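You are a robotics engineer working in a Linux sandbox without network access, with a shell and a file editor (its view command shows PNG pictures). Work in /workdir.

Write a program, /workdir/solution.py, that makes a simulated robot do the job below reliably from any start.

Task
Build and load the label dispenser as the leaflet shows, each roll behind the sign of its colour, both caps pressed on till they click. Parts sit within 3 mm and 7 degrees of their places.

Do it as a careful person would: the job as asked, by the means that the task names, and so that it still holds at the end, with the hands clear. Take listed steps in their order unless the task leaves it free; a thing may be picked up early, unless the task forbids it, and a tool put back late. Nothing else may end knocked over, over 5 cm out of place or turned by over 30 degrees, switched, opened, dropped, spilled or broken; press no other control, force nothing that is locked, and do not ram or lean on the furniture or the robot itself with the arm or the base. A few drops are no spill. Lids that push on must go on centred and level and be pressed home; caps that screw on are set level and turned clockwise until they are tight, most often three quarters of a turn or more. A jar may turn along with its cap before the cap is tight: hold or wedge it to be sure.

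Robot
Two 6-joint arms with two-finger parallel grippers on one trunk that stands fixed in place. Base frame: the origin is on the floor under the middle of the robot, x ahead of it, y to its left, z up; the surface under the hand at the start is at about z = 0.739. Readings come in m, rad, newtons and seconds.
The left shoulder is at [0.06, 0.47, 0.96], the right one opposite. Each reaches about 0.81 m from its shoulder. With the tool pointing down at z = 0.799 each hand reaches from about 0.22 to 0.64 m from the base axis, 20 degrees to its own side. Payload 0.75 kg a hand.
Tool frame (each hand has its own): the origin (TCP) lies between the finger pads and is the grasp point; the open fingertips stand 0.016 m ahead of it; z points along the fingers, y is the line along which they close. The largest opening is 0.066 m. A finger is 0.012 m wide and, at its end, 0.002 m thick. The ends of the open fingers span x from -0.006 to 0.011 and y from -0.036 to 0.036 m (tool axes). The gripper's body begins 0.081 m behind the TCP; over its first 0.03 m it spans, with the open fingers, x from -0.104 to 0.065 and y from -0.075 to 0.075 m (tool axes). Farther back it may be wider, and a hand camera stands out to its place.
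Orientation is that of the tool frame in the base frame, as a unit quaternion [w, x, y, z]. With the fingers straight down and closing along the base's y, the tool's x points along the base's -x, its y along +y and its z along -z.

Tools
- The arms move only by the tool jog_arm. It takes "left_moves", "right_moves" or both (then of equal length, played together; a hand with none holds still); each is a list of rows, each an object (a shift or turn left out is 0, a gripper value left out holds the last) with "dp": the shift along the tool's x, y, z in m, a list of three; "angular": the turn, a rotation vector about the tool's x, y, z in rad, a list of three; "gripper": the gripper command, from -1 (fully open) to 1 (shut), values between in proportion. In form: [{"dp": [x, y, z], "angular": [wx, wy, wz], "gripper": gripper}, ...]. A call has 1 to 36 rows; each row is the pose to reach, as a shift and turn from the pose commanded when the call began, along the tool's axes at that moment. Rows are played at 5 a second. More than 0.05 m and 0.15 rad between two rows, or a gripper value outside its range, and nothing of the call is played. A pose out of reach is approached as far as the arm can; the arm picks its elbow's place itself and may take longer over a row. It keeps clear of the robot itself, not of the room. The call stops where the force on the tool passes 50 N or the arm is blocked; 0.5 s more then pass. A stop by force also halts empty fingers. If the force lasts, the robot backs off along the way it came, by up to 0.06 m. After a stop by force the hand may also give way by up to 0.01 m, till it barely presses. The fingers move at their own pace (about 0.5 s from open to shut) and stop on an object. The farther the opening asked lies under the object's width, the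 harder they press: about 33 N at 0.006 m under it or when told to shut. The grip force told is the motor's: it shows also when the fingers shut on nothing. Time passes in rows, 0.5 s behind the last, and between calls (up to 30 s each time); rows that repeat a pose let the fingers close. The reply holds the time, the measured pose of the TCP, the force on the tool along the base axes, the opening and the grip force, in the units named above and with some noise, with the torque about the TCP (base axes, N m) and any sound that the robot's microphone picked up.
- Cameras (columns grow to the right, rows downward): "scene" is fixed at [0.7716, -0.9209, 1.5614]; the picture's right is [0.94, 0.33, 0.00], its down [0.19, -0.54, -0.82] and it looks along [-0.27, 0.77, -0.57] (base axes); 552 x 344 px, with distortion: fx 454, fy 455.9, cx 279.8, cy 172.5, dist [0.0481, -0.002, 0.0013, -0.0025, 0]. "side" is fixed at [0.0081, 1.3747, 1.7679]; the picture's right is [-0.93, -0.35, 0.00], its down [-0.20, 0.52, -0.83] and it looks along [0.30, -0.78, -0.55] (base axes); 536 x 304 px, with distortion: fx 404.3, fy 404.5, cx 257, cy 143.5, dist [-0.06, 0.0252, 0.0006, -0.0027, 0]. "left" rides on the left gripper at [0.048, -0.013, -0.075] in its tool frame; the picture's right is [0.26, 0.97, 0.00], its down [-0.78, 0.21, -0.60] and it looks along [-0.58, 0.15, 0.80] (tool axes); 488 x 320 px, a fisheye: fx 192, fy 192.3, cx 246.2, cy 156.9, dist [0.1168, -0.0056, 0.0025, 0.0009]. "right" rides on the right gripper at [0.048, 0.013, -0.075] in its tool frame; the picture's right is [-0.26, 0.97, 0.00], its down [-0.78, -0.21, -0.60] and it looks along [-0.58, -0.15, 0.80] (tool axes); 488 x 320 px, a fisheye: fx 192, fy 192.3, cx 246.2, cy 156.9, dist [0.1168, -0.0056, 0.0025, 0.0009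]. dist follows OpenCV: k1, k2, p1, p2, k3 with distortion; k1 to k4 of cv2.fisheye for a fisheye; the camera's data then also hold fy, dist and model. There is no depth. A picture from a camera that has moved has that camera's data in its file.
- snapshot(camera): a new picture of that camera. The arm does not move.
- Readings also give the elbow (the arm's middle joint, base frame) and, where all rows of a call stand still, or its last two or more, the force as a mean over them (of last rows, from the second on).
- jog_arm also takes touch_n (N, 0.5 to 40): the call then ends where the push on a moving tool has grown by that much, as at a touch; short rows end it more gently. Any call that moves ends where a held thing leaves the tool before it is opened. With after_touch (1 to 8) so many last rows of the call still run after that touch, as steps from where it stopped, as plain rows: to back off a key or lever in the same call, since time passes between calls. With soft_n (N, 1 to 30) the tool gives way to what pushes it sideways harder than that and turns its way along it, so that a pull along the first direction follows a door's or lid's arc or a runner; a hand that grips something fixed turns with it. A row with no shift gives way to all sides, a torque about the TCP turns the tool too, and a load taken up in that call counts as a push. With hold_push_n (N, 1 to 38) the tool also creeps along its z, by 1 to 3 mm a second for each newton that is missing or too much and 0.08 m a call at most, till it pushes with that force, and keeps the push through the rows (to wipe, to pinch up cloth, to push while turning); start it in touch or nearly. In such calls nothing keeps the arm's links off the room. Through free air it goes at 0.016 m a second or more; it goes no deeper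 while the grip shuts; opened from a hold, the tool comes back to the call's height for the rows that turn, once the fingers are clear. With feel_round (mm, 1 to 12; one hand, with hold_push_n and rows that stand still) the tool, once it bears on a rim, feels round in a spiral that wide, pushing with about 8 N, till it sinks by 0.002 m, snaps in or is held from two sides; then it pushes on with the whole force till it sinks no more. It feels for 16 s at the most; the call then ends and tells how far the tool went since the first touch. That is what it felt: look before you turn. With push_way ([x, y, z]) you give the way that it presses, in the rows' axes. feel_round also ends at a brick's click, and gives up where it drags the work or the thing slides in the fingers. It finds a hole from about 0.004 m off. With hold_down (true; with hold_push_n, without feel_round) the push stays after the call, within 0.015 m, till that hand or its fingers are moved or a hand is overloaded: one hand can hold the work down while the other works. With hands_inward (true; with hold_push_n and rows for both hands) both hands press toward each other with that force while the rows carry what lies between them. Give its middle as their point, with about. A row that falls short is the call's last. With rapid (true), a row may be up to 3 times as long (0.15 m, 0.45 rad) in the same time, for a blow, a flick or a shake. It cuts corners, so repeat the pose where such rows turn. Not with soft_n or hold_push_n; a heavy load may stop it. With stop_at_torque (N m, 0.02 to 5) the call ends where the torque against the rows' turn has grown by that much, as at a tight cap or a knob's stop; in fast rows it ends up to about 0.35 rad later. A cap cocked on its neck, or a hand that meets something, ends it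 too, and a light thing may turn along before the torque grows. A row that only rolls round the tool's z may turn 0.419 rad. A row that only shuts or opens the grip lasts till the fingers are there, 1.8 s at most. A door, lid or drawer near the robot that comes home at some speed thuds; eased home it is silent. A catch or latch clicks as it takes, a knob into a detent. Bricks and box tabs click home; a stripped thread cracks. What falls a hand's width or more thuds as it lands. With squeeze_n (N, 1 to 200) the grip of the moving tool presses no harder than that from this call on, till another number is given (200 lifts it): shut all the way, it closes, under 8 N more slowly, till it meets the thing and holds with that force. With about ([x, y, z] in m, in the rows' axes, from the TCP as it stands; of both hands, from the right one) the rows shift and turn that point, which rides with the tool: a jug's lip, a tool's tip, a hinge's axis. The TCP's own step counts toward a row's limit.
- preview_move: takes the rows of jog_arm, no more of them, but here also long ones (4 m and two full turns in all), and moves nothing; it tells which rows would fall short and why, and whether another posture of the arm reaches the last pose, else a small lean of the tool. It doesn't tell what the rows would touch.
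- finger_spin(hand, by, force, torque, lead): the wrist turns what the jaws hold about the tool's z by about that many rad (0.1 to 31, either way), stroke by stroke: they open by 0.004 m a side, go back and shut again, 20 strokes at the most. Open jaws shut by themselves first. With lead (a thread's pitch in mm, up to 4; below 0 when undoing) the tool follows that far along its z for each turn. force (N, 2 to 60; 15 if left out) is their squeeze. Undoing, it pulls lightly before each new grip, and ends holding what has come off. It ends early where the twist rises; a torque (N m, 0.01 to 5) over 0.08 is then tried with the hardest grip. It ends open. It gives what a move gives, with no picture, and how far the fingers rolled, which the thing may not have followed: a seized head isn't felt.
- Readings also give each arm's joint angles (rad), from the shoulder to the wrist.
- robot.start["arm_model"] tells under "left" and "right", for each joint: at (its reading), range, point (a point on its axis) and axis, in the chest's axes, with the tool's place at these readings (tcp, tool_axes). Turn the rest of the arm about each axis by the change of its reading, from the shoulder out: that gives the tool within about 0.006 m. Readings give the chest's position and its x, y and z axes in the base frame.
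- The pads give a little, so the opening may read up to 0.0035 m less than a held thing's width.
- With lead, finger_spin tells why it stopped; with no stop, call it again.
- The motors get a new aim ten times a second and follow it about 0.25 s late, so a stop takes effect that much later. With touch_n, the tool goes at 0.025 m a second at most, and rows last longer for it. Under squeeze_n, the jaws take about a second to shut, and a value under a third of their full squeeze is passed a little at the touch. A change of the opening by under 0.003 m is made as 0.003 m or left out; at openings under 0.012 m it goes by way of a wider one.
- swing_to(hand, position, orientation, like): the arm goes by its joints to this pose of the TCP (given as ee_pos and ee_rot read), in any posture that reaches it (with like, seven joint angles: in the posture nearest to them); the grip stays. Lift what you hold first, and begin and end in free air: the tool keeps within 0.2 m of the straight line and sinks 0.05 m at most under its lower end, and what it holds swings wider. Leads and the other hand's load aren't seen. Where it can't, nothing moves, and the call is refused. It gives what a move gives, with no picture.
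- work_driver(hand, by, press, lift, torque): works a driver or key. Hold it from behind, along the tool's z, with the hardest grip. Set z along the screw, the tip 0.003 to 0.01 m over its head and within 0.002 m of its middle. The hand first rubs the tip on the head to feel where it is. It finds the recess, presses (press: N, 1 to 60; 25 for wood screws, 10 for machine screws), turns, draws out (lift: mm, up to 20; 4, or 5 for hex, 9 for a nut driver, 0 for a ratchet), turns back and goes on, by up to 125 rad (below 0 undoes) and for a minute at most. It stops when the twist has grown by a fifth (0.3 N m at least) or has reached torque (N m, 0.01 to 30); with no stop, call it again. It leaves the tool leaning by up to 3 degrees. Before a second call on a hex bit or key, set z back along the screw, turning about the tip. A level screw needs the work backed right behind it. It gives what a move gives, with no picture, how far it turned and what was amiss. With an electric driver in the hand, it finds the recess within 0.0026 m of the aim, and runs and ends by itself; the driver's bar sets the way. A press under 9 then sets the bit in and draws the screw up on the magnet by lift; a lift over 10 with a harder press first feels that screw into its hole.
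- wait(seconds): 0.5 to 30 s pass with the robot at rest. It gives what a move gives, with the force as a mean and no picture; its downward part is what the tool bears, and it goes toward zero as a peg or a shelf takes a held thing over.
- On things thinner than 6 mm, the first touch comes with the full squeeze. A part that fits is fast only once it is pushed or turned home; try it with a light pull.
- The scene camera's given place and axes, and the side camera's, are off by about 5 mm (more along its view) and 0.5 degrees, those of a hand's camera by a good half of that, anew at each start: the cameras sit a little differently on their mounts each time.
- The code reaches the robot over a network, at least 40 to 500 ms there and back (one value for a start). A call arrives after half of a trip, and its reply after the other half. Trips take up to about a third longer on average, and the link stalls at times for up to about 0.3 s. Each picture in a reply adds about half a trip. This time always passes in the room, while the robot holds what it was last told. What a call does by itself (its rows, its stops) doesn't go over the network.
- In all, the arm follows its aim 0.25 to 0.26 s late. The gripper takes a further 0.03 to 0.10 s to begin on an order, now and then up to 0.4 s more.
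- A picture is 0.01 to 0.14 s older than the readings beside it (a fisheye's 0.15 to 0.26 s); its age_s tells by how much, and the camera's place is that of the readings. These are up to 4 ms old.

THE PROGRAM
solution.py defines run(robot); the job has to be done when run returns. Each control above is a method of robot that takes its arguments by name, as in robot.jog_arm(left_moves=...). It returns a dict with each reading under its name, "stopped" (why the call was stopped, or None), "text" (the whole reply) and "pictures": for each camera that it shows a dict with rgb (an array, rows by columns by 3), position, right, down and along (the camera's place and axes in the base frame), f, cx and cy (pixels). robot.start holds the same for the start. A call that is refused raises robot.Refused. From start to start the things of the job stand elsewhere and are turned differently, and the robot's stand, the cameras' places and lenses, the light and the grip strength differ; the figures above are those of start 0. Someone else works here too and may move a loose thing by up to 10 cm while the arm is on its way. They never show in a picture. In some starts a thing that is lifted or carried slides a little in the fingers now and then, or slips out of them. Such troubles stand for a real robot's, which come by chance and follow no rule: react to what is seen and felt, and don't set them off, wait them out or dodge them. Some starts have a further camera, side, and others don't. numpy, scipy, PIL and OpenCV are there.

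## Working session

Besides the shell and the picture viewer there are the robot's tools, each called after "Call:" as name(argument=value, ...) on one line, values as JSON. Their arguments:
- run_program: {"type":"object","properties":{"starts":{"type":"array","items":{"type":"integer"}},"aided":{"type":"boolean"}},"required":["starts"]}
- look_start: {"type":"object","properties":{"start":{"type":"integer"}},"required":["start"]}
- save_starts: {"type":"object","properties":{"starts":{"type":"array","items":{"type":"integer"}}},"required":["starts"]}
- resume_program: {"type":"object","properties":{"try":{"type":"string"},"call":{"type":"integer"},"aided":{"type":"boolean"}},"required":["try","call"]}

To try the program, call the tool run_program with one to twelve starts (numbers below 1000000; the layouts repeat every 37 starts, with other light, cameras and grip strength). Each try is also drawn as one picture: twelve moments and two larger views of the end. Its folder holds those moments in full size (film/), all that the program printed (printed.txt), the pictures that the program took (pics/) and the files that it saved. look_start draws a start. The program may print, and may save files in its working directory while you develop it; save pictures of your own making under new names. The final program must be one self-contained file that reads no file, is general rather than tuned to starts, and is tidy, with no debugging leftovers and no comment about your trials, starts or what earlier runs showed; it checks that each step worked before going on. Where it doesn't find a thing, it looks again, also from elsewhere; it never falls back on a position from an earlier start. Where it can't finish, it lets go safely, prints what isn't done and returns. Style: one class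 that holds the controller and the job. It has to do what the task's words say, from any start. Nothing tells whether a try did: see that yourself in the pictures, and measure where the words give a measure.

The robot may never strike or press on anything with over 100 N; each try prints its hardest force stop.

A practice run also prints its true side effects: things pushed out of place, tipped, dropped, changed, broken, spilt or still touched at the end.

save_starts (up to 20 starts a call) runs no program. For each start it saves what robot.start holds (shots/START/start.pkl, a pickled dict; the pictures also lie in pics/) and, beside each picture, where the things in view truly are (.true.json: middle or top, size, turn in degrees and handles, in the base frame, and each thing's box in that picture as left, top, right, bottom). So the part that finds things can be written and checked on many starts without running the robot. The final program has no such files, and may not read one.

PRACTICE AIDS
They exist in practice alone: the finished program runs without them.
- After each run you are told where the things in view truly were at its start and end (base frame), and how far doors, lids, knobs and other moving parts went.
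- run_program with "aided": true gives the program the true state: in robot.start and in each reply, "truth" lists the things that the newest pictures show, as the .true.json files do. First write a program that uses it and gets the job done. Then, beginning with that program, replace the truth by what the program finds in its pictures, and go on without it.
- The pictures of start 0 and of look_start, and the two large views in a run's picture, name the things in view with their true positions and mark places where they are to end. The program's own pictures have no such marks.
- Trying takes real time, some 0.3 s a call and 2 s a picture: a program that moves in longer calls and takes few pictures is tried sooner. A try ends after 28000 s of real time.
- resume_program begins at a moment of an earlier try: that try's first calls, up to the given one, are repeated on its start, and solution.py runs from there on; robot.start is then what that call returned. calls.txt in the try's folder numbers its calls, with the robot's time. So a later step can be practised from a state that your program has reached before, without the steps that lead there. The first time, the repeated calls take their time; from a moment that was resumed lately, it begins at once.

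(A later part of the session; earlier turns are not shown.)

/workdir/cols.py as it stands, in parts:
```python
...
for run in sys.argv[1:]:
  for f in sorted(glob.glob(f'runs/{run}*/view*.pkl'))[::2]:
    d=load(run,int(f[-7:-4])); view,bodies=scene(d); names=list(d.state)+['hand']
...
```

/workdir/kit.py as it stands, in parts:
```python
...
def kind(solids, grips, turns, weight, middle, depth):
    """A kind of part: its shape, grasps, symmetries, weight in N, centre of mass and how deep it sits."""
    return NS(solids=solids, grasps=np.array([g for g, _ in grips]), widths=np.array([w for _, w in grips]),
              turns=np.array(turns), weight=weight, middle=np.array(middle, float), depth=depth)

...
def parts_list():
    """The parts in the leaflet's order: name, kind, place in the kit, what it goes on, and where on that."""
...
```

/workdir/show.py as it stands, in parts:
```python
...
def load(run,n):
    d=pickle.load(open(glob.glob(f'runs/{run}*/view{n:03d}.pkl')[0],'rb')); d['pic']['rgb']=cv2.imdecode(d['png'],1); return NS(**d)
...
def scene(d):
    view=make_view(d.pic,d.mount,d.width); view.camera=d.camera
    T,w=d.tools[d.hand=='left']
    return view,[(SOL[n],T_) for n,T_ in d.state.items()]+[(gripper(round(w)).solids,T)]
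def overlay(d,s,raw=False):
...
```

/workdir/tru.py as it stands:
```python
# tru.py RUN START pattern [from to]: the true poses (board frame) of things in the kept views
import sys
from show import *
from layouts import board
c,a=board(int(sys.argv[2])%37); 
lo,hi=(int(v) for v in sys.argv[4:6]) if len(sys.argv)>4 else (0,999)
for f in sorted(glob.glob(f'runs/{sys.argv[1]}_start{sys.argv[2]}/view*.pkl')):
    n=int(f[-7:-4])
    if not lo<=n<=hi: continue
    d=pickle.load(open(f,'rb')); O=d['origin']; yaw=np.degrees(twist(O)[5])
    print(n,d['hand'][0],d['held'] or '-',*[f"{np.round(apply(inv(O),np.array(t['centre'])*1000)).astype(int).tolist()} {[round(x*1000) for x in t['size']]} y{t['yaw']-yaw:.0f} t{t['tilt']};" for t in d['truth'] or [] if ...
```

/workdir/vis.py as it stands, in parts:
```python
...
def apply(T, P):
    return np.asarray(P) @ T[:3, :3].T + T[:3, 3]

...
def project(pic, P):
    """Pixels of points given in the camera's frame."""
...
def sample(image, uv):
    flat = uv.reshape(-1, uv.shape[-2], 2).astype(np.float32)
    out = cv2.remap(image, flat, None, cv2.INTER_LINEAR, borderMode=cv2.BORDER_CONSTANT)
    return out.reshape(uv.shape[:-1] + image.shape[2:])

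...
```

View /workdir/v/a.png

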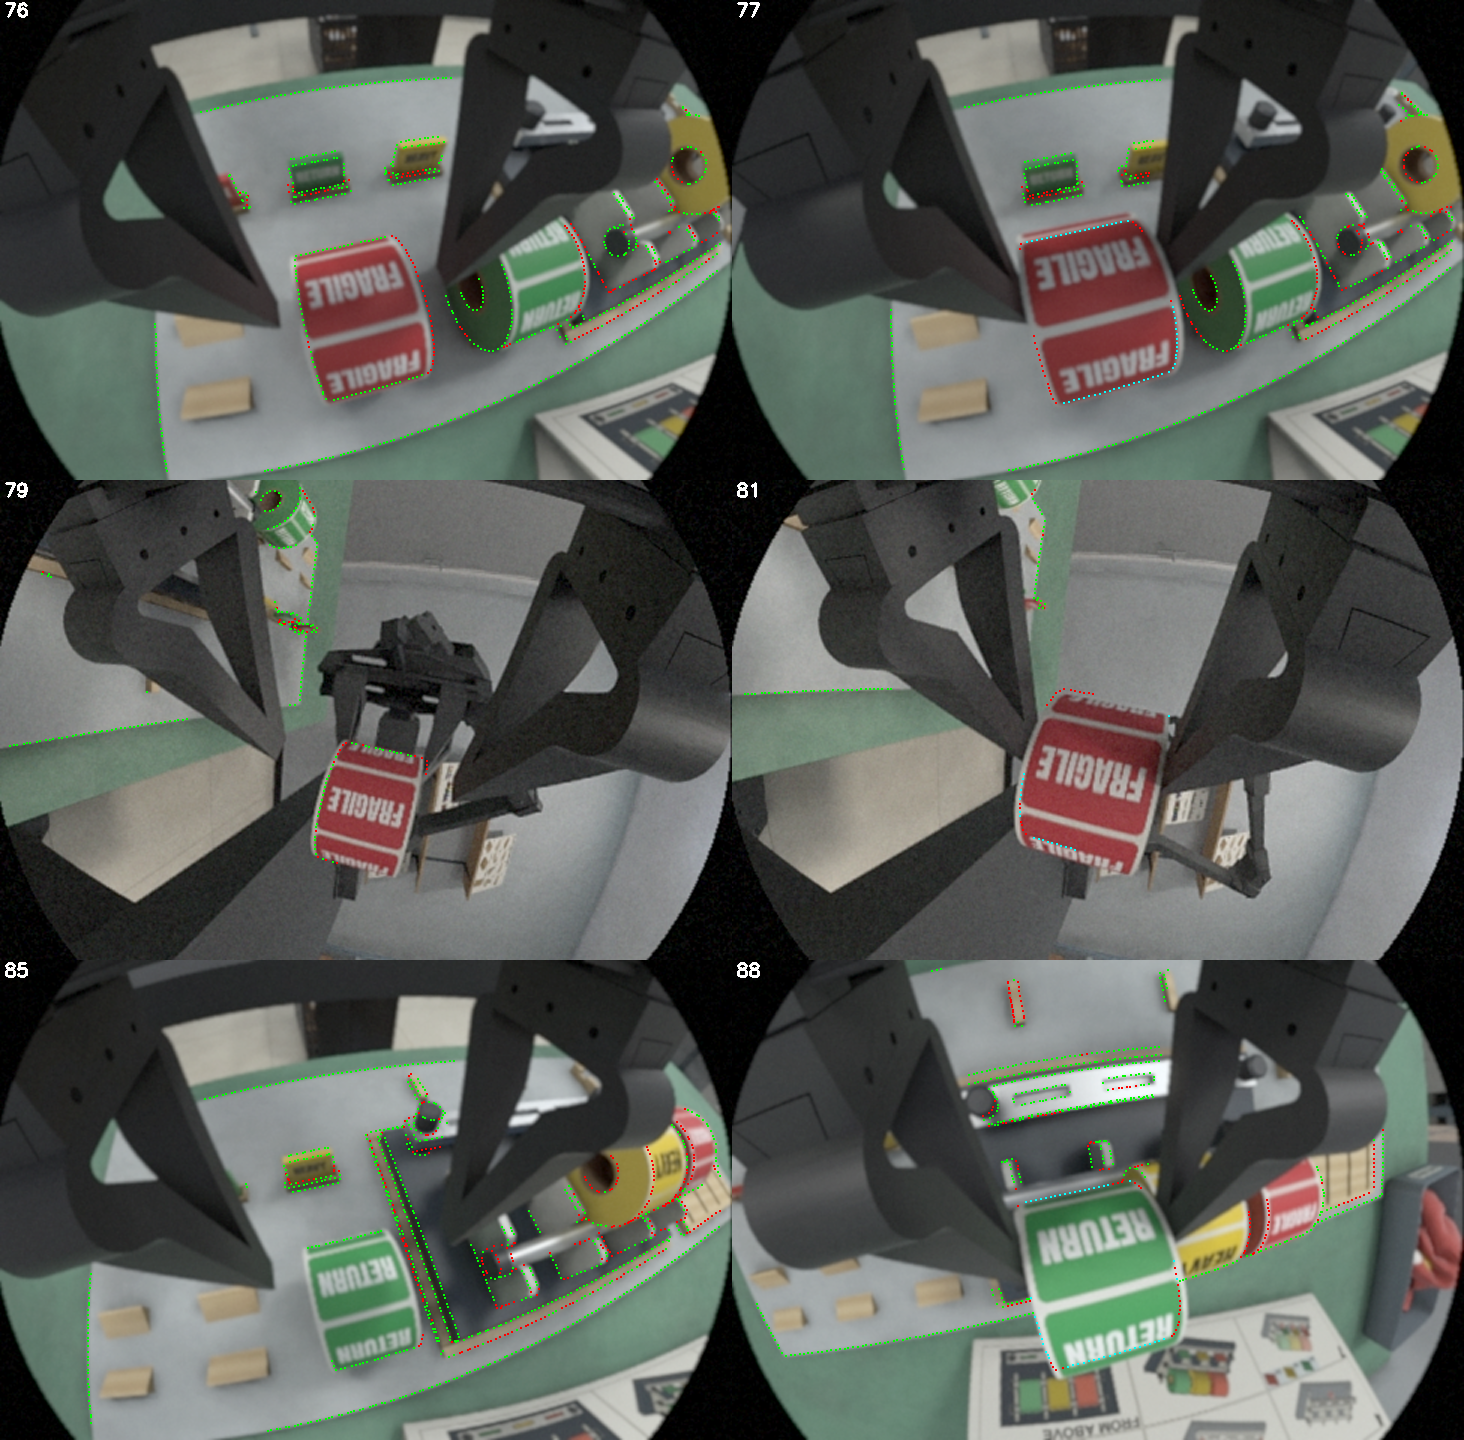

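```bash
cd /workdir && cat > multi.py <<'E'
# multi.py run:n:name ... : crops round a thing, raw beside overlay
import sys
from show import *
s=float(os.environ.get('S',2)); R=int(os.environ.get('H',70)); ims=[]
for a in sys.argv[1:]:
    run,n,name=a.split(':'); d=load(run,int(n)); kind={n:k for n,k,*_ in parts_list()}[name]
    u,v=project(d.pic,apply(inv(d.camera)@d.state[name],kind.middle)); x,y=int((487-u)*s),int((319-v)*s); r=int(R*s)
    pair=[np.pad(overlay(d,s,raw),((4*r,4*r),(4*r,4*r),(0,0)))[y+3*r:y+5*r,x+4*r-int(r*.6):x+4*r+int(r*.6)] for raw in (True,False)]
    im=np.hstack(pair).copy(); cv2.putText(im,a[-18:],(2,12),0,.4,(255,255,255)); ims.append(im)
c=int(os.environ.get('C',3))
while len(ims)%c: ims.append(ims[0]*0)
cv2.imwrite('v/a.png',np.vstack([np.hstack(ims[i:i+c]) for i in range(0,len(ims),c)]))
E
for s in 1 2 3 6; do grep -B1 'sight.*\(divider\|sign\).*False' runs/013_start$s/printed.txt | grep look | awk -v s=$s '{printf "%s:%s ", s, $3}'; done
```

```text
1:31 1:95 2:34 2:35 2:38 3:34 3:35 3:89 3:100 6:18 6:20 6:34 6:35 
```

```bash
cd /workdir && S=2.2 H=80 python3 multi.py "013_start1:31:divider 4" "013_start6:34:divider 4" "013_start2:38:divider 4" "013_start6:20:divider 2" "013_start1:95:green sign" "013_start3:89:red sign"
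```

```text
(no output)
```

View /workdir/v/a.png

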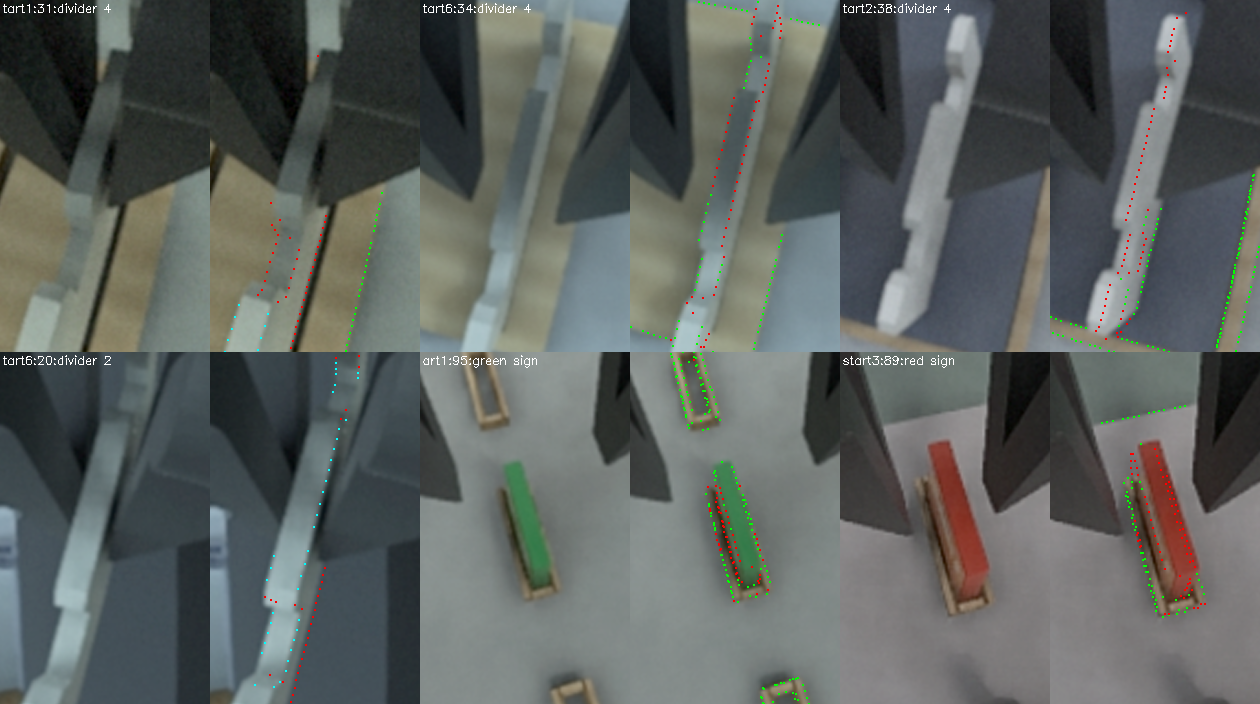

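```bash
cd /workdir && python3 tru.py 013 2 divider 37 40 | sed 's/\[5, 100, 55\]//g'; python3 tru.py 013 6 divider 31 33 | sed 's/\[5, 100, 55\]//g';  python3 tru.py 013 6 divider 80 80 | sed 's/\[5, 100, 55\]//g'; python3 tru.py 013 1 divider 64 64 | sed 's/\[5, 100, 55\]//g'; python3 tru.py 013 3 divider 70 70 | sed 's/\[5, 100, 55\]//g'; grep -A2 'look 38' runs/013_start2/printed.txt; grep -c snap runs/013*/printed.txt; cat > face.py <<'E'
# face.py name axis level u0 u1 v0 v1 run... : the best face-on views of a part, rectified
import sys
from show import *
name,axis,level=sys.argv[1],int(sys.argv[2]),float(sys.argv[3]); u0,u1,v0,v1=map(float,sys.argv[4:8]); c=[]; k=float(os.environ.get('K',5))
U,V=np.meshgrid(np.arange(u0,u1,1/k),np.arange(v1,v0,-1/k))
for run in sys.argv[8:]:
  for f in sorted(glob.glob(f'runs/{run}*/view*.pkl')):
    d=load(run,int(f[-7:-4]))
    for n,T in d.state.items():
        if name not in n: continue
        e=apply(inv(T),d.camera[:3,3]); c.append((abs(e[axis])**2/np.linalg.norm(e)**4,run,int(f[-7:-4]),n,np.sign(e[axis])))
ims=[]
for _,run,i,n,sg in sorted(c)[::-1]:
    d=load(run,i); view,bodies=scene(d); P=np.insert(np.stack([U,V],-1),axis,sg*level,axis=-1); uv=project(d.pic,apply(inv(d.camera)@d.state[n],P)).astype(np.float32)
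    if sample(view.free,uv).mean()<.97: continue
    im=cv2.remap((255*(d.pic['rgb'][:,:,::-1]/255.)**.7).astype(np.uint8),uv,None,cv2.INTER_CUBIC); print(run,i,n)
    for x in np.arange(np.ceil(u0/10)*10,u1,10):
        for y in np.arange(np.ceil(v0/5)*5,v1,5): cv2.circle(im,(int((x-u0)*k),int((v1-y)*k)),1,(0,0,255),-1); cv2.putText(im,f'{y:.0f}',(0,int((v1-y)*k)+3),0,.3,(0,255,255))
        cv2.putText(im,f'{x:.0f}',(int((x-u0)*k)-8,10),0,.3,(0,255,255))
    ims.append(im)
    if len(ims)==4: break
cv2.imwrite('v/a.png',np.vstack([np.hstack(ims[:2]),np.hstack(ims[2:])]))
E
python3 face.py divider 1 2.5 -58 58 25 62 013_start1 013_start3 010
```

```text
37 l divider 4 [55, 89, 52]  y-90 t1; [57, 27, 30]  y-90 t0; [58, -32, 30]  y90 t0; [58, -92, 30]  y89 t0;
38 l - [57, 86, 30]  y-90 t4; [57, 27, 30]  y-90 t0; [58, -32, 30]  y90 t0; [58, -92, 29]  y89 t0;
39 l - [57, 86, 30]  y-90 t4; [57, 27, 30]  y-90 t0; [58, -32, 30]  y90 t0; [58, -92, 29]  y89 t0;
40 l - [57, 86, 30]  y-90 t4; [57, 27, 30]  y-90 t0; [58, -32, 30]  y90 t0; [58, -92, 29]  y89 t0;
31 l divider 3 [73, 328, 27]  y-90 t0; [66, 29, 56]  y-91 t1; [61, -31, 34]  y90 t0; [61, -91, 34]  y90 t0;
32 l - [73, 328, 27]  y-90 t0; [67, 29, 39]  y-90 t8; [61, -31, 34]  y90 t0; [61, -91, 34]  y90 t0;
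33 l - [74, 327, 27]  y-90 t0; [67, 29, 40]  y-90 t8; [61, -31, 34]  y90 t0; [61, -91, 34]  y90 t0;
80 l - [62, 89, 34]  y-90 t0; [64, 29, 40]  y-90 t7; [61, -31, 34]  y90 t0; [61, -92, 34]  y90 t3;
64 r - [59, 87, 33]  y-90 t0; [58, 27, 32]  y-90 t0; [58, -32, 32]  y-90 t0; [58, -93, 32]  y90 t0;
70 r - [58, 91, 32]  y-90 t0; [59, 31, 33]  y-90 t0; [58, -29, 33]  y90 t0; [59, -88, 33]  y90 t0;
390   look 38 l 883 0.8 [0.1 -0.1 -0.4 | 0 2 -2] base [0.2 0.3 -0.1 | -0 0 -0] w 12.3
390     sight divider 4 False 69 0.09 [-0.2 -0.3 -0.1 | 1 -1 -1] at [64.2 90.5 5.9 | -0 0 -1]
390 SAVED 4 call 153
runs/013_start1/printed.txt:2
runs/013_start2/printed.txt:0
runs/013_start3/printed.txt:1
runs/013_start6/printed.txt:2
013_start1 33 divider 1
010 8 divider 4
013_start1 32 divider 1
010 9 divider 3
```

```bash
cd /workdir && wc -l *.py && cat vis.py
```

```text
   21 cols.py
    8 data.py
   67 dev.py
   22 face.py
  485 job.py
   45 kin.py
  130 kit.py
   18 layouts.py
   17 mont.py
   12 multi.py
   14 ortho.py
   11 resight.py
   30 show.py
   10 solution.py
   11 t_all.py
   17 t_bind.py
   18 t_board.py
   17 t_dbg.py
   18 t_end.py
   18 t_fr.py
   27 t_fr2.py
   18 t_fr3.py
   16 t_plan.py
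   10 t_tr.py
   22 tr.py
   11 tru.py
    8 up.py
  388 vis.py
 1489 total
from functools import lru_cache
from itertools import product
from types import SimpleNamespace as NS

import cv2
import numpy as np
from scipy.linalg import block_diag
from scipy.spatial.transform import Rotation

# ---------------------------------------------------------------- geometry (mm, rad)
def pose(p=(0, 0, 0), w=(0, 0, 0)):
    """A 4x4 transform from a shift and a rotation vector."""
    T = np.eye(4)
    T[:3, :3] = cv2.Rodrigues(np.asarray(w, float))[0]
    T[:3, 3] = p
    return T

inv = np.linalg.inv

def twist(T):
    """The shift and the rotation vector of a transform, as one vector."""
    return np.r_[T[:3, 3], Rotation.from_matrix(T[:3, :3]).as_rotvec()]

def nudge(T, d):
    return T @ pose(d[:3], d[3:])

def apply(T, P):
    return np.asarray(P) @ T[:3, :3].T + T[:3, 3]

def unit(v):
    return v / np.maximum(np.linalg.norm(v, axis=-1, keepdims=True), 1e-12)

def camera_pose(pic):
    T = np.eye(4)
    T[:3, :3] = Rotation.from_matrix(np.c_[pic['right'], pic['down'], pic['along']]).as_matrix()
    T[:3, 3] = np.asarray(pic['position']) * 1000
    return T

def distort(pic, x, y):
    k1, k2, p1, p2, k3 = pic['dist']
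    r2 = x * x + y * y
    g = 1 + r2 * (k1 + r2 * (k2 + r2 * k3))
    return (x * g + 2 * p1 * x * y + p2 * (r2 + 2 * x * x),
            y * g + p1 * (r2 + 2 * y * y) + 2 * p2 * x * y)

def fisheye_radius(pic, th):
    k, t2 = pic['dist'], th * th
    return th * (1 + t2 * (k[0] + t2 * (k[1] + t2 * (k[2] + t2 * k[3]))))

def project(pic, P):
    """Pixels of points given in the camera's frame."""
    x, y, z = P[..., 0], P[..., 1], P[..., 2]
    if pic['model'] == 'fisheye':
        r = np.maximum(np.hypot(x, y), 1e-9)
        g = fisheye_radius(pic, np.arctan2(r, z)) / r
        x, y = x * g, y * g
    else:
        z = np.maximum(z, 0.6 * np.hypot(x, y) + 1e-6)
        x, y = distort(pic, x / z, y / z)
    return np.stack([pic['f'] * x + pic['cx'], pic['fy'] * y + pic['cy']], -1)

def rays(pic, uv):
    """Unit directions, in the camera's frame, of pixels."""
    x, y = (uv[..., 0] - pic['cx']) / pic['f'], (uv[..., 1] - pic['cy']) / pic['fy']
    if pic['model'] == 'fisheye':
        r = np.maximum(np.hypot(x, y), 1e-9)
        table = np.linspace(0, 1.6, 800)
        th = np.interp(r, fisheye_radius(pic, table), table)
        return np.stack([np.sin(th) * x / r, np.sin(th) * y / r, np.cos(th)], -1)
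    a, b = x, y
    for _ in range(6):
        da, db = distort(pic, a, b)
        a, b = a + x - da, b + y - db
    return unit(np.stack([a, b, np.ones_like(a)], -1))

# ---------------------------------------------------------------- shapes
def box(x, y, z, colour, side=None, edges=True):
    """A block between the given limits; side is the colour of its upright faces."""
    lo, hi = np.sort(np.array([x, y, z], float), 1).T
    colour = np.array(colour, float)
    return NS(lo=lo, hi=hi, axis=None, colour=colour, side=colour if side is None else np.array(side, float), edges=edges)

def cylinder(axis, centre, radius, span, colour, side=None, edges=True):
    """A cylinder along an axis; centre gives its two other coordinates, side the colour of its mantle."""
    limits = [(c - radius, c + radius) for c in centre]
    limits.insert(axis, span)
    solid = box(*limits, colour, side, edges)
    solid.axis, solid.radius = axis, radius
    return solid

def cast_solid(s, o, d):
    """Distance along rays from o to a solid, and the normal where they meet it."""
    safe = np.where(np.abs(d) < 1e-9, 1e-9, d)
    a, b = (s.lo - o) / safe, (s.hi - o) / safe
    near, far = np.minimum(a, b), np.maximum(a, b)
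    if s.axis is None:
        k = near.argmax(1)
        t0, t1 = near.max(1), far.min(1)
        return np.where((t0 < t1) & (t0 > 0), t0, np.inf), -np.eye(3)[k] * np.sign(safe)
    across = np.arange(3) != s.axis
    q, e = (o - (s.lo + s.hi) / 2) * across, d * across
    A, B = np.maximum((e * e).sum(1), 1e-12), e @ q
    disc = B * B - A * (q @ q - s.radius ** 2)
    root = np.sqrt(np.maximum(disc, 0))
    m0, m1 = (-B - root) / A, (-B + root) / A
    t0, t1 = np.maximum(m0, near[:, s.axis]), np.minimum(m1, far[:, s.axis])
    normal = np.where((m0 > near[:, s.axis])[:, None], (q + e * m0[:, None]) / s.radius, -np.sign(safe) * ~across)
    return np.where((disc > 0) & (t0 < t1) & (t0 > 0), t0, np.inf), normal

def cast(bodies, eye, d):
    """Depth, colour and body index that rays from eye meet among (solids, pose) pairs."""
    depth = np.full(len(d), np.inf)
    colour = np.zeros((len(d), 3))
    index = np.full(len(d), -1)
    for k, (solids, T) in enumerate(bodies):
        o, local = apply(inv(T), eye), d @ T[:3, :3]
        for s in solids:
            mid, reach = (s.lo + s.hi) / 2 - o, np.linalg.norm(s.hi - s.lo) / 2
            gap = mid @ mid - reach ** 2
            i = np.flatnonzero(local @ mid > np.sqrt(gap)) if gap > 0 else np.arange(len(d))
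            if not len(i):
                continue
            t, n = cast_solid(s, o, local[i])
            hit = t < depth[i] - 1e-4
            i, n = i[hit], n[hit]
            flat = np.abs(n[:, 2 if s.axis is None else s.axis]) > 0.9
            light = 0.62 + 0.38 * (n @ T[2, :3])
            depth[i], index[i] = t[hit], k
            colour[i] = np.where(flat[:, None], s.colour, s.side) * light[:, None]
    return depth, colour, index

def edge_points(solids, eye, step=2.0):
    """Points and tangents along the edges and outlines of solids seen from eye."""
    points, tangents = [], []
    def line(a, axis, s):
        length = s.hi[axis] - s.lo[axis]
        if length < 2.5:
            return
        n = max(int((length - 3) / step), 1)
        P = np.tile(a, (n, 1))
        P[:, axis] = s.lo[axis] + 1.5 + (np.arange(n) + 0.5) / n * (length - 3)
        points.append(P)
        tangents.append(np.tile(np.eye(3)[axis], (n, 1)))
    for s in solids:
        if not s.edges:
            continue
        thin = s.hi - s.lo < 0.5
        ends = [(s.hi[k],) if thin[k] else (s.lo[k], s.hi[k]) for k in range(3)]
        if s.axis is None:
            for axis in range(3):
                for u in ends[(axis + 1) % 3]:
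                    for v in ends[(axis + 2) % 3]:
                        line(np.roll([0.0, u, v], axis), axis, s)
            continue
        mid = (s.lo + s.hi) / 2
        u, v = np.eye(3)[(s.axis + 1) % 3], np.eye(3)[(s.axis + 2) % 3]
        a = np.linspace(0, 2 * np.pi, max(int(2 * np.pi * s.radius / step), 16), endpoint=False)[:, None]
        for end in ends[s.axis]:
            P = mid + s.radius * (np.cos(a) * u + np.sin(a) * v)
            P[:, s.axis] = end
            points.append(P)
            tangents.append(np.cos(a) * v - np.sin(a) * u)
        x, y = (eye - mid) @ u, (eye - mid) @ v
        half = np.arccos(min(s.radius / max(np.hypot(x, y), 1e-6), 1))
        for b in np.arctan2(y, x) + np.array([half, -half]):
            line(mid + s.radius * (np.cos(b) * u + np.sin(b) * v), s.axis, s)
    if not points:
        return np.zeros((0, 3)), np.zeros((0, 3))
    return np.concatenate(points), np.concatenate(tangents)

# ---------------------------------------------------------------- the gripper
# The finger on the +y side as (z, x from, x to, y from, y to) sections; y counts from the pad.
FINGER = np.array([(-82, -25, 19, 7, 30), (-60, -27, 20, 7, 28), (-54, -27, 25, 7, 28), (-45, -24, 25, 6, 26),
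                   (-38, -21, 20, 5, 24), (-25, -17, 17, 4, 19), (18, -2, 8.5, 0, 1)], float)
# The corners of that finger's outline as its own camera sees it.
OUTLINE = [(8.3, 0.6, 17.9), (-1.6, 0.1, 17.9), (-23.5, 6.0, -45), (16.9, 19.1, -25)]
SLICES = (18, 14, 10, 5, 0, -6, -13, -25, -38, -45, -54, -60, -82)

def finger(z):
    return [np.interp(z, FINGER[:, 0], column) for column in FINGER[:, 1:].T]

def free_view(pic, mount, opening):
    """The pixels that show the room, not the rim of the lens or the hand's own fingers."""
    h, w = pic['rgb'].shape[:2]
    mask = np.zeros((h, w), np.uint8)
    if mount is not None:
        share = np.linspace(0, 1, 5)[:, None, None]
        a, b = np.triu_indices(8, 1)
        for ends, side in product(zip(SLICES, SLICES[1:]), (-1, 1)):
            P = np.array([(x, side * (opening / 2 + y), z) for z in ends for x in finger(z)[:2] for y in finger(z)[2:]])
            uv = project(pic, apply(inv(mount), (P[a] * share + P[b] * (1 - share)).reshape(-1, 3)))
            cv2.fillConvexPoly(mask, cv2.convexHull(np.round(uv).astype(np.int32)), 1)
        x, y = np.meshgrid(np.arange(w) - w / 2, np.arange(h) - h / 2)
        mask[np.hypot(x, y) > w / 2 - 2] = 1
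    mask[[0, -1]] = mask[:, [0, -1]] = 1
    return cv2.dilate(mask, cv2.getStructuringElement(cv2.MORPH_ELLIPSE, (5, 5))) == 0

# ---------------------------------------------------------------- fitting shapes to a picture
def sample(image, uv):
    flat = uv.reshape(-1, uv.shape[-2], 2).astype(np.float32)
    out = cv2.remap(image, flat, None, cv2.INTER_LINEAR, borderMode=cv2.BORDER_CONSTANT)
    return out.reshape(uv.shape[:-1] + image.shape[2:])

def visible_edges(view, C, bodies, k, spacing=3.0):
    """The edge points of body k that stand out from what lies beside them, for a camera at C."""
    solids, T = bodies[k]
    P, along = edge_points(solids, apply(inv(T), C[:3, 3]))
    M = inv(C) @ T
    Q = apply(M, P)
    uv = project(view.pic, Q)
    step = project(view.pic, Q + 0.2 * along @ M[:3, :3].T) - uv
    pace = np.linalg.norm(step, axis=1) * 10
    i = np.flatnonzero(np.diff(np.floor(np.cumsum(np.minimum(pace / spacing, 1))), prepend=0) > 0)
    if len(i):
        i = i[sample(view.free, uv[i]) > 0.99]
    normal = unit(step[i])[:, ::-1] * (1, -1)
    if not len(i):
        return NS(index=i, P=P[i], normal=normal, contrast=np.zeros((0, 3)), level=np.zeros(0))
    d = rays(view.pic, np.concatenate([uv[i], uv[i] + 1.2 * normal, uv[i] - 1.2 * normal])) @ C[:3, :3].T
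    depth, colour, _ = cast(bodies, C[:3, 3], d)
    _, ahead, behind = colour.reshape(3, -1, 3)
    contrast, level = ahead - behind, np.linalg.norm(ahead + behind, axis=1) / 2
    ok = ((depth[:len(i)] > np.linalg.norm(Q[i], axis=1) - 1.0) & np.isfinite(depth.reshape(3, -1)[1:]).all(0)
          & (np.linalg.norm(contrast, axis=1) > 0.2 * level))
    return NS(index=i[ok], P=P[i][ok], normal=normal[ok], contrast=contrast[ok], level=level[ok])

def edge_profiles(view, uv, normal, contrast, reach):
    """How strongly the picture steps the expected way, at half-pixel offsets along each normal."""
    offsets = np.arange(-2 * reach - 2, 2 * reach + 3) / 2
    line = uv[:, None] + offsets[:, None] * normal[:, None]
    side = (normal[:, ::-1] * (1, -1))[:, None]
    rgb = sum(sample(view.rgb, line + s * side) for s in (-1, 0, 1)) / 3
    slope = np.einsum('nsc,nc->ns', rgb[:, 4:] - rgb[:, :-4], unit(contrast))
    level = np.linalg.norm(rgb[:, 4:] + rgb[:, :-4], axis=2) / 2
    free = sample(view.free, line)[:, 2:-2] > 0.5
    return offsets[2:-2], slope * free, slope * free / (level + 40)

def find_edges(view, uv, normal, contrast, reach):
    """The offset of the likeliest edge along each normal, and its strength from 0 to 1."""
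    offsets, slope, strength = edge_profiles(view, uv, normal, contrast, reach)
    peak = (slope[:, 1:-1] >= slope[:, :-2]) & (slope[:, 1:-1] > slope[:, 2:])
    merit = np.sqrt(np.maximum(strength[:, 1:-1], 0)) * peak * np.exp(-0.7 * (offsets[1:-1] / reach) ** 2)
    j, n = merit.argmax(1) + 1, np.arange(len(uv))
    a, b, c = slope[n, j - 1], slope[n, j], slope[n, j + 1]
    offset = offsets[j] + 0.25 * np.clip((a - c) / np.minimum(a - 2 * b + c, -1e-6), -1, 1)
    return offset, np.clip((strength[n, j] - 0.02) / 0.08, 0, 1) * (merit.max(1) > 0)

def pixel_slopes(pic, Q, normal):
    """Pixels along each normal per mm that a point moves in the camera's frame."""
    uv = project(pic, Q)
    return np.stack([((project(pic, Q + 0.1 * e) - uv) * normal).sum(1) * 10 for e in np.eye(3)], 1)

def make_view(pic, mount=None, opening=66.0):
    return NS(pic=pic, rgb=cv2.GaussianBlur(pic['rgb'].astype(np.float32), (0, 0), 0.6),
              free=free_view(pic, mount, opening).astype(np.float32))

def match_colours(view, C, bodies, spread, rounds=7, count=1500, seed=0):
    """Coarse search for the camera's pose by the pattern of colours.

    spread(z) turns standard normal numbers into a camera pose; gives the best pose and its correlation."""
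    rng = np.random.default_rng(seed)
    h, w = view.free.shape
    uv = np.stack(np.meshgrid(np.arange(-60, w + 60, 3.0), np.arange(-60, h + 60, 3.0)), -1).reshape(-1, 2)
    d = rays(view.pic, uv) @ C[:3, :3].T
    depth, colour, _ = cast(bodies, C[:3, 3], d)
    P = C[:3, 3] + d * np.minimum(depth, 1e4)[:, None]
    keep = rng.permutation(np.flatnonzero((np.abs(P[:, 0]) < 180) & (np.abs(P[:, 1]) < 420)))[:900]
    if len(keep) < 100:
        return C, 0.0
    P, colour = P[keep].astype(np.float32), colour[keep]
    def features(rgb):
        r, g, b = np.moveaxis(np.log(rgb + 15), -1, 0)
        return np.stack([(r + g + b) / 3, 2 * (r - g), r + g - 2 * b], -1).astype(np.float32)
    want, seen = features(colour), features(view.rgb)
    mean, cov = np.zeros(6), np.eye(6)
    for k in range(rounds):
        blur = max(5 * 0.7 ** k, 1.0)
        image = cv2.GaussianBlur(seen * view.free[..., None], (0, 0), blur)
        image /= cv2.GaussianBlur(view.free, (0, 0), blur)[..., None] + 1e-3
        Z = rng.multivariate_normal(mean, cov, count if k < 2 else count // 3)
        poses = np.array([spread(z) for z in Z], np.float32)
        uv = project(view.pic, (P - poses[:, None, :3, 3]) @ poses[:, :3, :3])
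        weight = sample(view.free, uv)[..., None]
        total = weight.sum(1, keepdims=True) + 1e-3
        a, b = sample(image, uv), want[None]
        a, b = ((v - (v * weight).sum(1, keepdims=True) / total) * weight for v in (a, b))
        score = (a * b).sum((1, 2)) / np.sqrt((a * a).sum((1, 2)) * (b * b).sum((1, 2)) + 1e-6)
        score *= np.minimum(total[:, 0, 0] / 150, 1)
        order = np.argsort(-score)[:25]
        share = np.linspace(1, 0.1, len(order)) ** 2
        mean = np.average(Z[order], 0, share)
        cov = np.cov(Z[order].T, aweights=share) * 1.2 + 0.15 * cov * (k > 0) + 1e-4 * np.eye(6)
    return spread(Z[order[0]]), float(score[order[0]])

def motion_slopes(pic, Q, normal, frame):
    """Pixels along each normal per unit of the six motions of the points Q about a frame."""
    G = pixel_slopes(pic, Q, normal)
    return np.c_[G @ frame[:3, :3], np.cross(Q - frame[:3, 3], G) @ frame[:3, :3]]

def search_edges(view, uv, normal, contrast, J, x, reach):
    """The step from x, sought far and wide, that brings the most edge points onto edges."""
    rng = np.random.default_rng(0)
    strength = np.clip((edge_profiles(view, uv, normal, contrast, reach)[2] - 0.02) / 0.12, 0, 1).astype(np.float32)
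    strength = np.sqrt(strength) - 0.5 * np.sqrt(strength).mean(1, keepdims=True)
    mean, cov = -x, np.eye(len(x)) * 1.3
    rows = np.arange(len(uv))[:, None]
    for blur in np.geomspace(reach / 3, 1.5, 6):
        image = cv2.GaussianBlur(strength, (2 * int(2.5 * blur) + 1, 1), blur) * (blur / 3 + 0.5)
        Z = np.r_[[mean, 0 * mean], rng.multivariate_normal(mean, cov, 700)]
        at = np.round(2 * (J @ Z.T + reach)).astype(int)
        gain = np.where((at >= 0) & (at < image.shape[1]), image[rows, np.clip(at, 0, image.shape[1] - 1)], 0)
        score = gain.sum(0) / np.sqrt(len(uv)) - 0.08 * ((Z + x) ** 2).sum(1)
        best = Z[np.argsort(-score)[:16]]
        share = np.linspace(1, 0.1, len(best)) ** 2
        mean, cov = np.average(best, 0, share), 1.3 * np.cov(best.T, aweights=share) + 0.15 * cov
    return mean

def align(view, edges, spread, reaches):
    """Fits the motions spread @ x, x being standard normal, for which edges() lie on edges of the picture.

    Gives the motions, their covariance and, for each edge point, how well it lies on one."""
    eye = np.eye(len(spread))
    x, cov, match = np.zeros(len(spread)), eye, np.zeros(0)
    for reach in reaches:
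        uv, normal, contrast, J = edges(spread @ x)
        J = J @ spread
        if len(uv) < 4:
            match = np.zeros(len(uv))
            break
        if reach > 5:
            x = x + search_edges(view, uv, normal, contrast, J, x, reach)
            continue
        offset, weight = find_edges(view, uv, normal, contrast, reach)
        step = np.zeros(len(x))
        for scale in (reach / 2, reach / 3, reach / 4, reach / 4):
            w = weight / (1 + ((offset - J @ step) / scale) ** 2)
            cov = inv(J.T @ (J * w[:, None]) + eye)
            step = cov @ (J.T @ (w * offset) - x)
        x = x + step
        match = weight * (np.abs(offset - J @ step) < 1.0)
    return spread @ x, spread @ cov @ spread.T, match

def fit_mount(pic, mount, opening):
    """Where the camera truly sits on the tool, from the outlines of the open fingers."""
    view = make_view(pic)
    front, back, heel, flank = np.array(OUTLINE, float)
    P, along, inside = [], [], []
    for side in (-1, 1):
        for a, b, share in ((front, back, np.linspace(0.3, 0.7, 4)), (back, heel, np.linspace(0.06, 0.9, 30)),
                            (front, flank, np.linspace(0.1, 0.85, 24))):
            for out, value in ((P, a + (b - a) * share[:, None]), (along, a + (b - a) * (share[:, None] + 0.01)),
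                               (inside, np.tile((front + back + heel + flank) / 4, (len(share), 1)))):
                out.append((value + (0, opening / 2, 0)) * (1, side, 1))
    P, along, inside = (np.concatenate(v) for v in (P, along, inside))
    def edges(x):
        M = inv(nudge(mount, x))
        Q = apply(M, P)
        uv = project(pic, Q)
        normal = unit(project(pic, apply(M, along)) - uv)[:, ::-1] * (1, -1)
        normal *= np.sign(((uv - project(pic, apply(M, inside))) * normal).sum(1))[:, None]
        return uv, normal, np.ones((len(P), 3)), -motion_slopes(pic, Q, normal, np.eye(4))
    x, _, match = align(view, edges, np.diag([1.8, 1.8, 3.5, 0.005, 0.005, 0.005]), (24, 8, 3, 2, 2))
    return nudge(mount, x), match.mean()

def track(view, bodies, used, motions, reaches):
    """Fits motions of (solids, pose) bodies to the edges that those numbered in used show in a view.

    A motion is (numbers of the bodies that it moves, its frame, its 6x6 spread in that frame).
    Gives each motion as a twist in its frame, the first one's covariance, the number of edge points
    in view and the share of them that were found."""
    C, last = view.camera, NS(x=None)
    def edges(x):
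        poses, frames = [T for _, T in bodies], []
        for (members, F, _), d in reversed(list(zip(motions, x.reshape(-1, 6)))):
            shift = nudge(F, d) @ inv(F)
            poses = [shift @ T if k in members else T for k, T in enumerate(poses)]
            frames.insert(0, inv(C) @ nudge(F, d))
        if last.x is None or np.abs(last.J @ (x - last.x)).max(initial=0) > 2.5:
            moved = [(solids, T) for (solids, _), T in zip(bodies, poses)]
            last.x, last.sets = x, {k: visible_edges(view, C, moved, k) for k in used}
        owner = np.concatenate([np.full(len(e.P), k) for k, e in last.sets.items()])
        Q = np.concatenate([apply(inv(C) @ poses[k], e.P) for k, e in last.sets.items()])
        normal, contrast = (np.concatenate([getattr(e, a) for e in last.sets.values()]) for a in ('normal', 'contrast'))
        last.J = np.hstack([motion_slopes(view.pic, Q, normal, F) * np.isin(owner, members)[:, None]
                            for (members, _, _), F in zip(motions, frames)])
        return project(view.pic, Q), normal, contrast, last.J
    x, cov, match = align(view, edges, block_diag(*(spread for _, _, spread in motions)), reaches)
    return NS(twists=x.reshape(-1, 6), cov=cov[:6, :6], seen=len(match), match=match.sum() / max(len(match), 1))
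```

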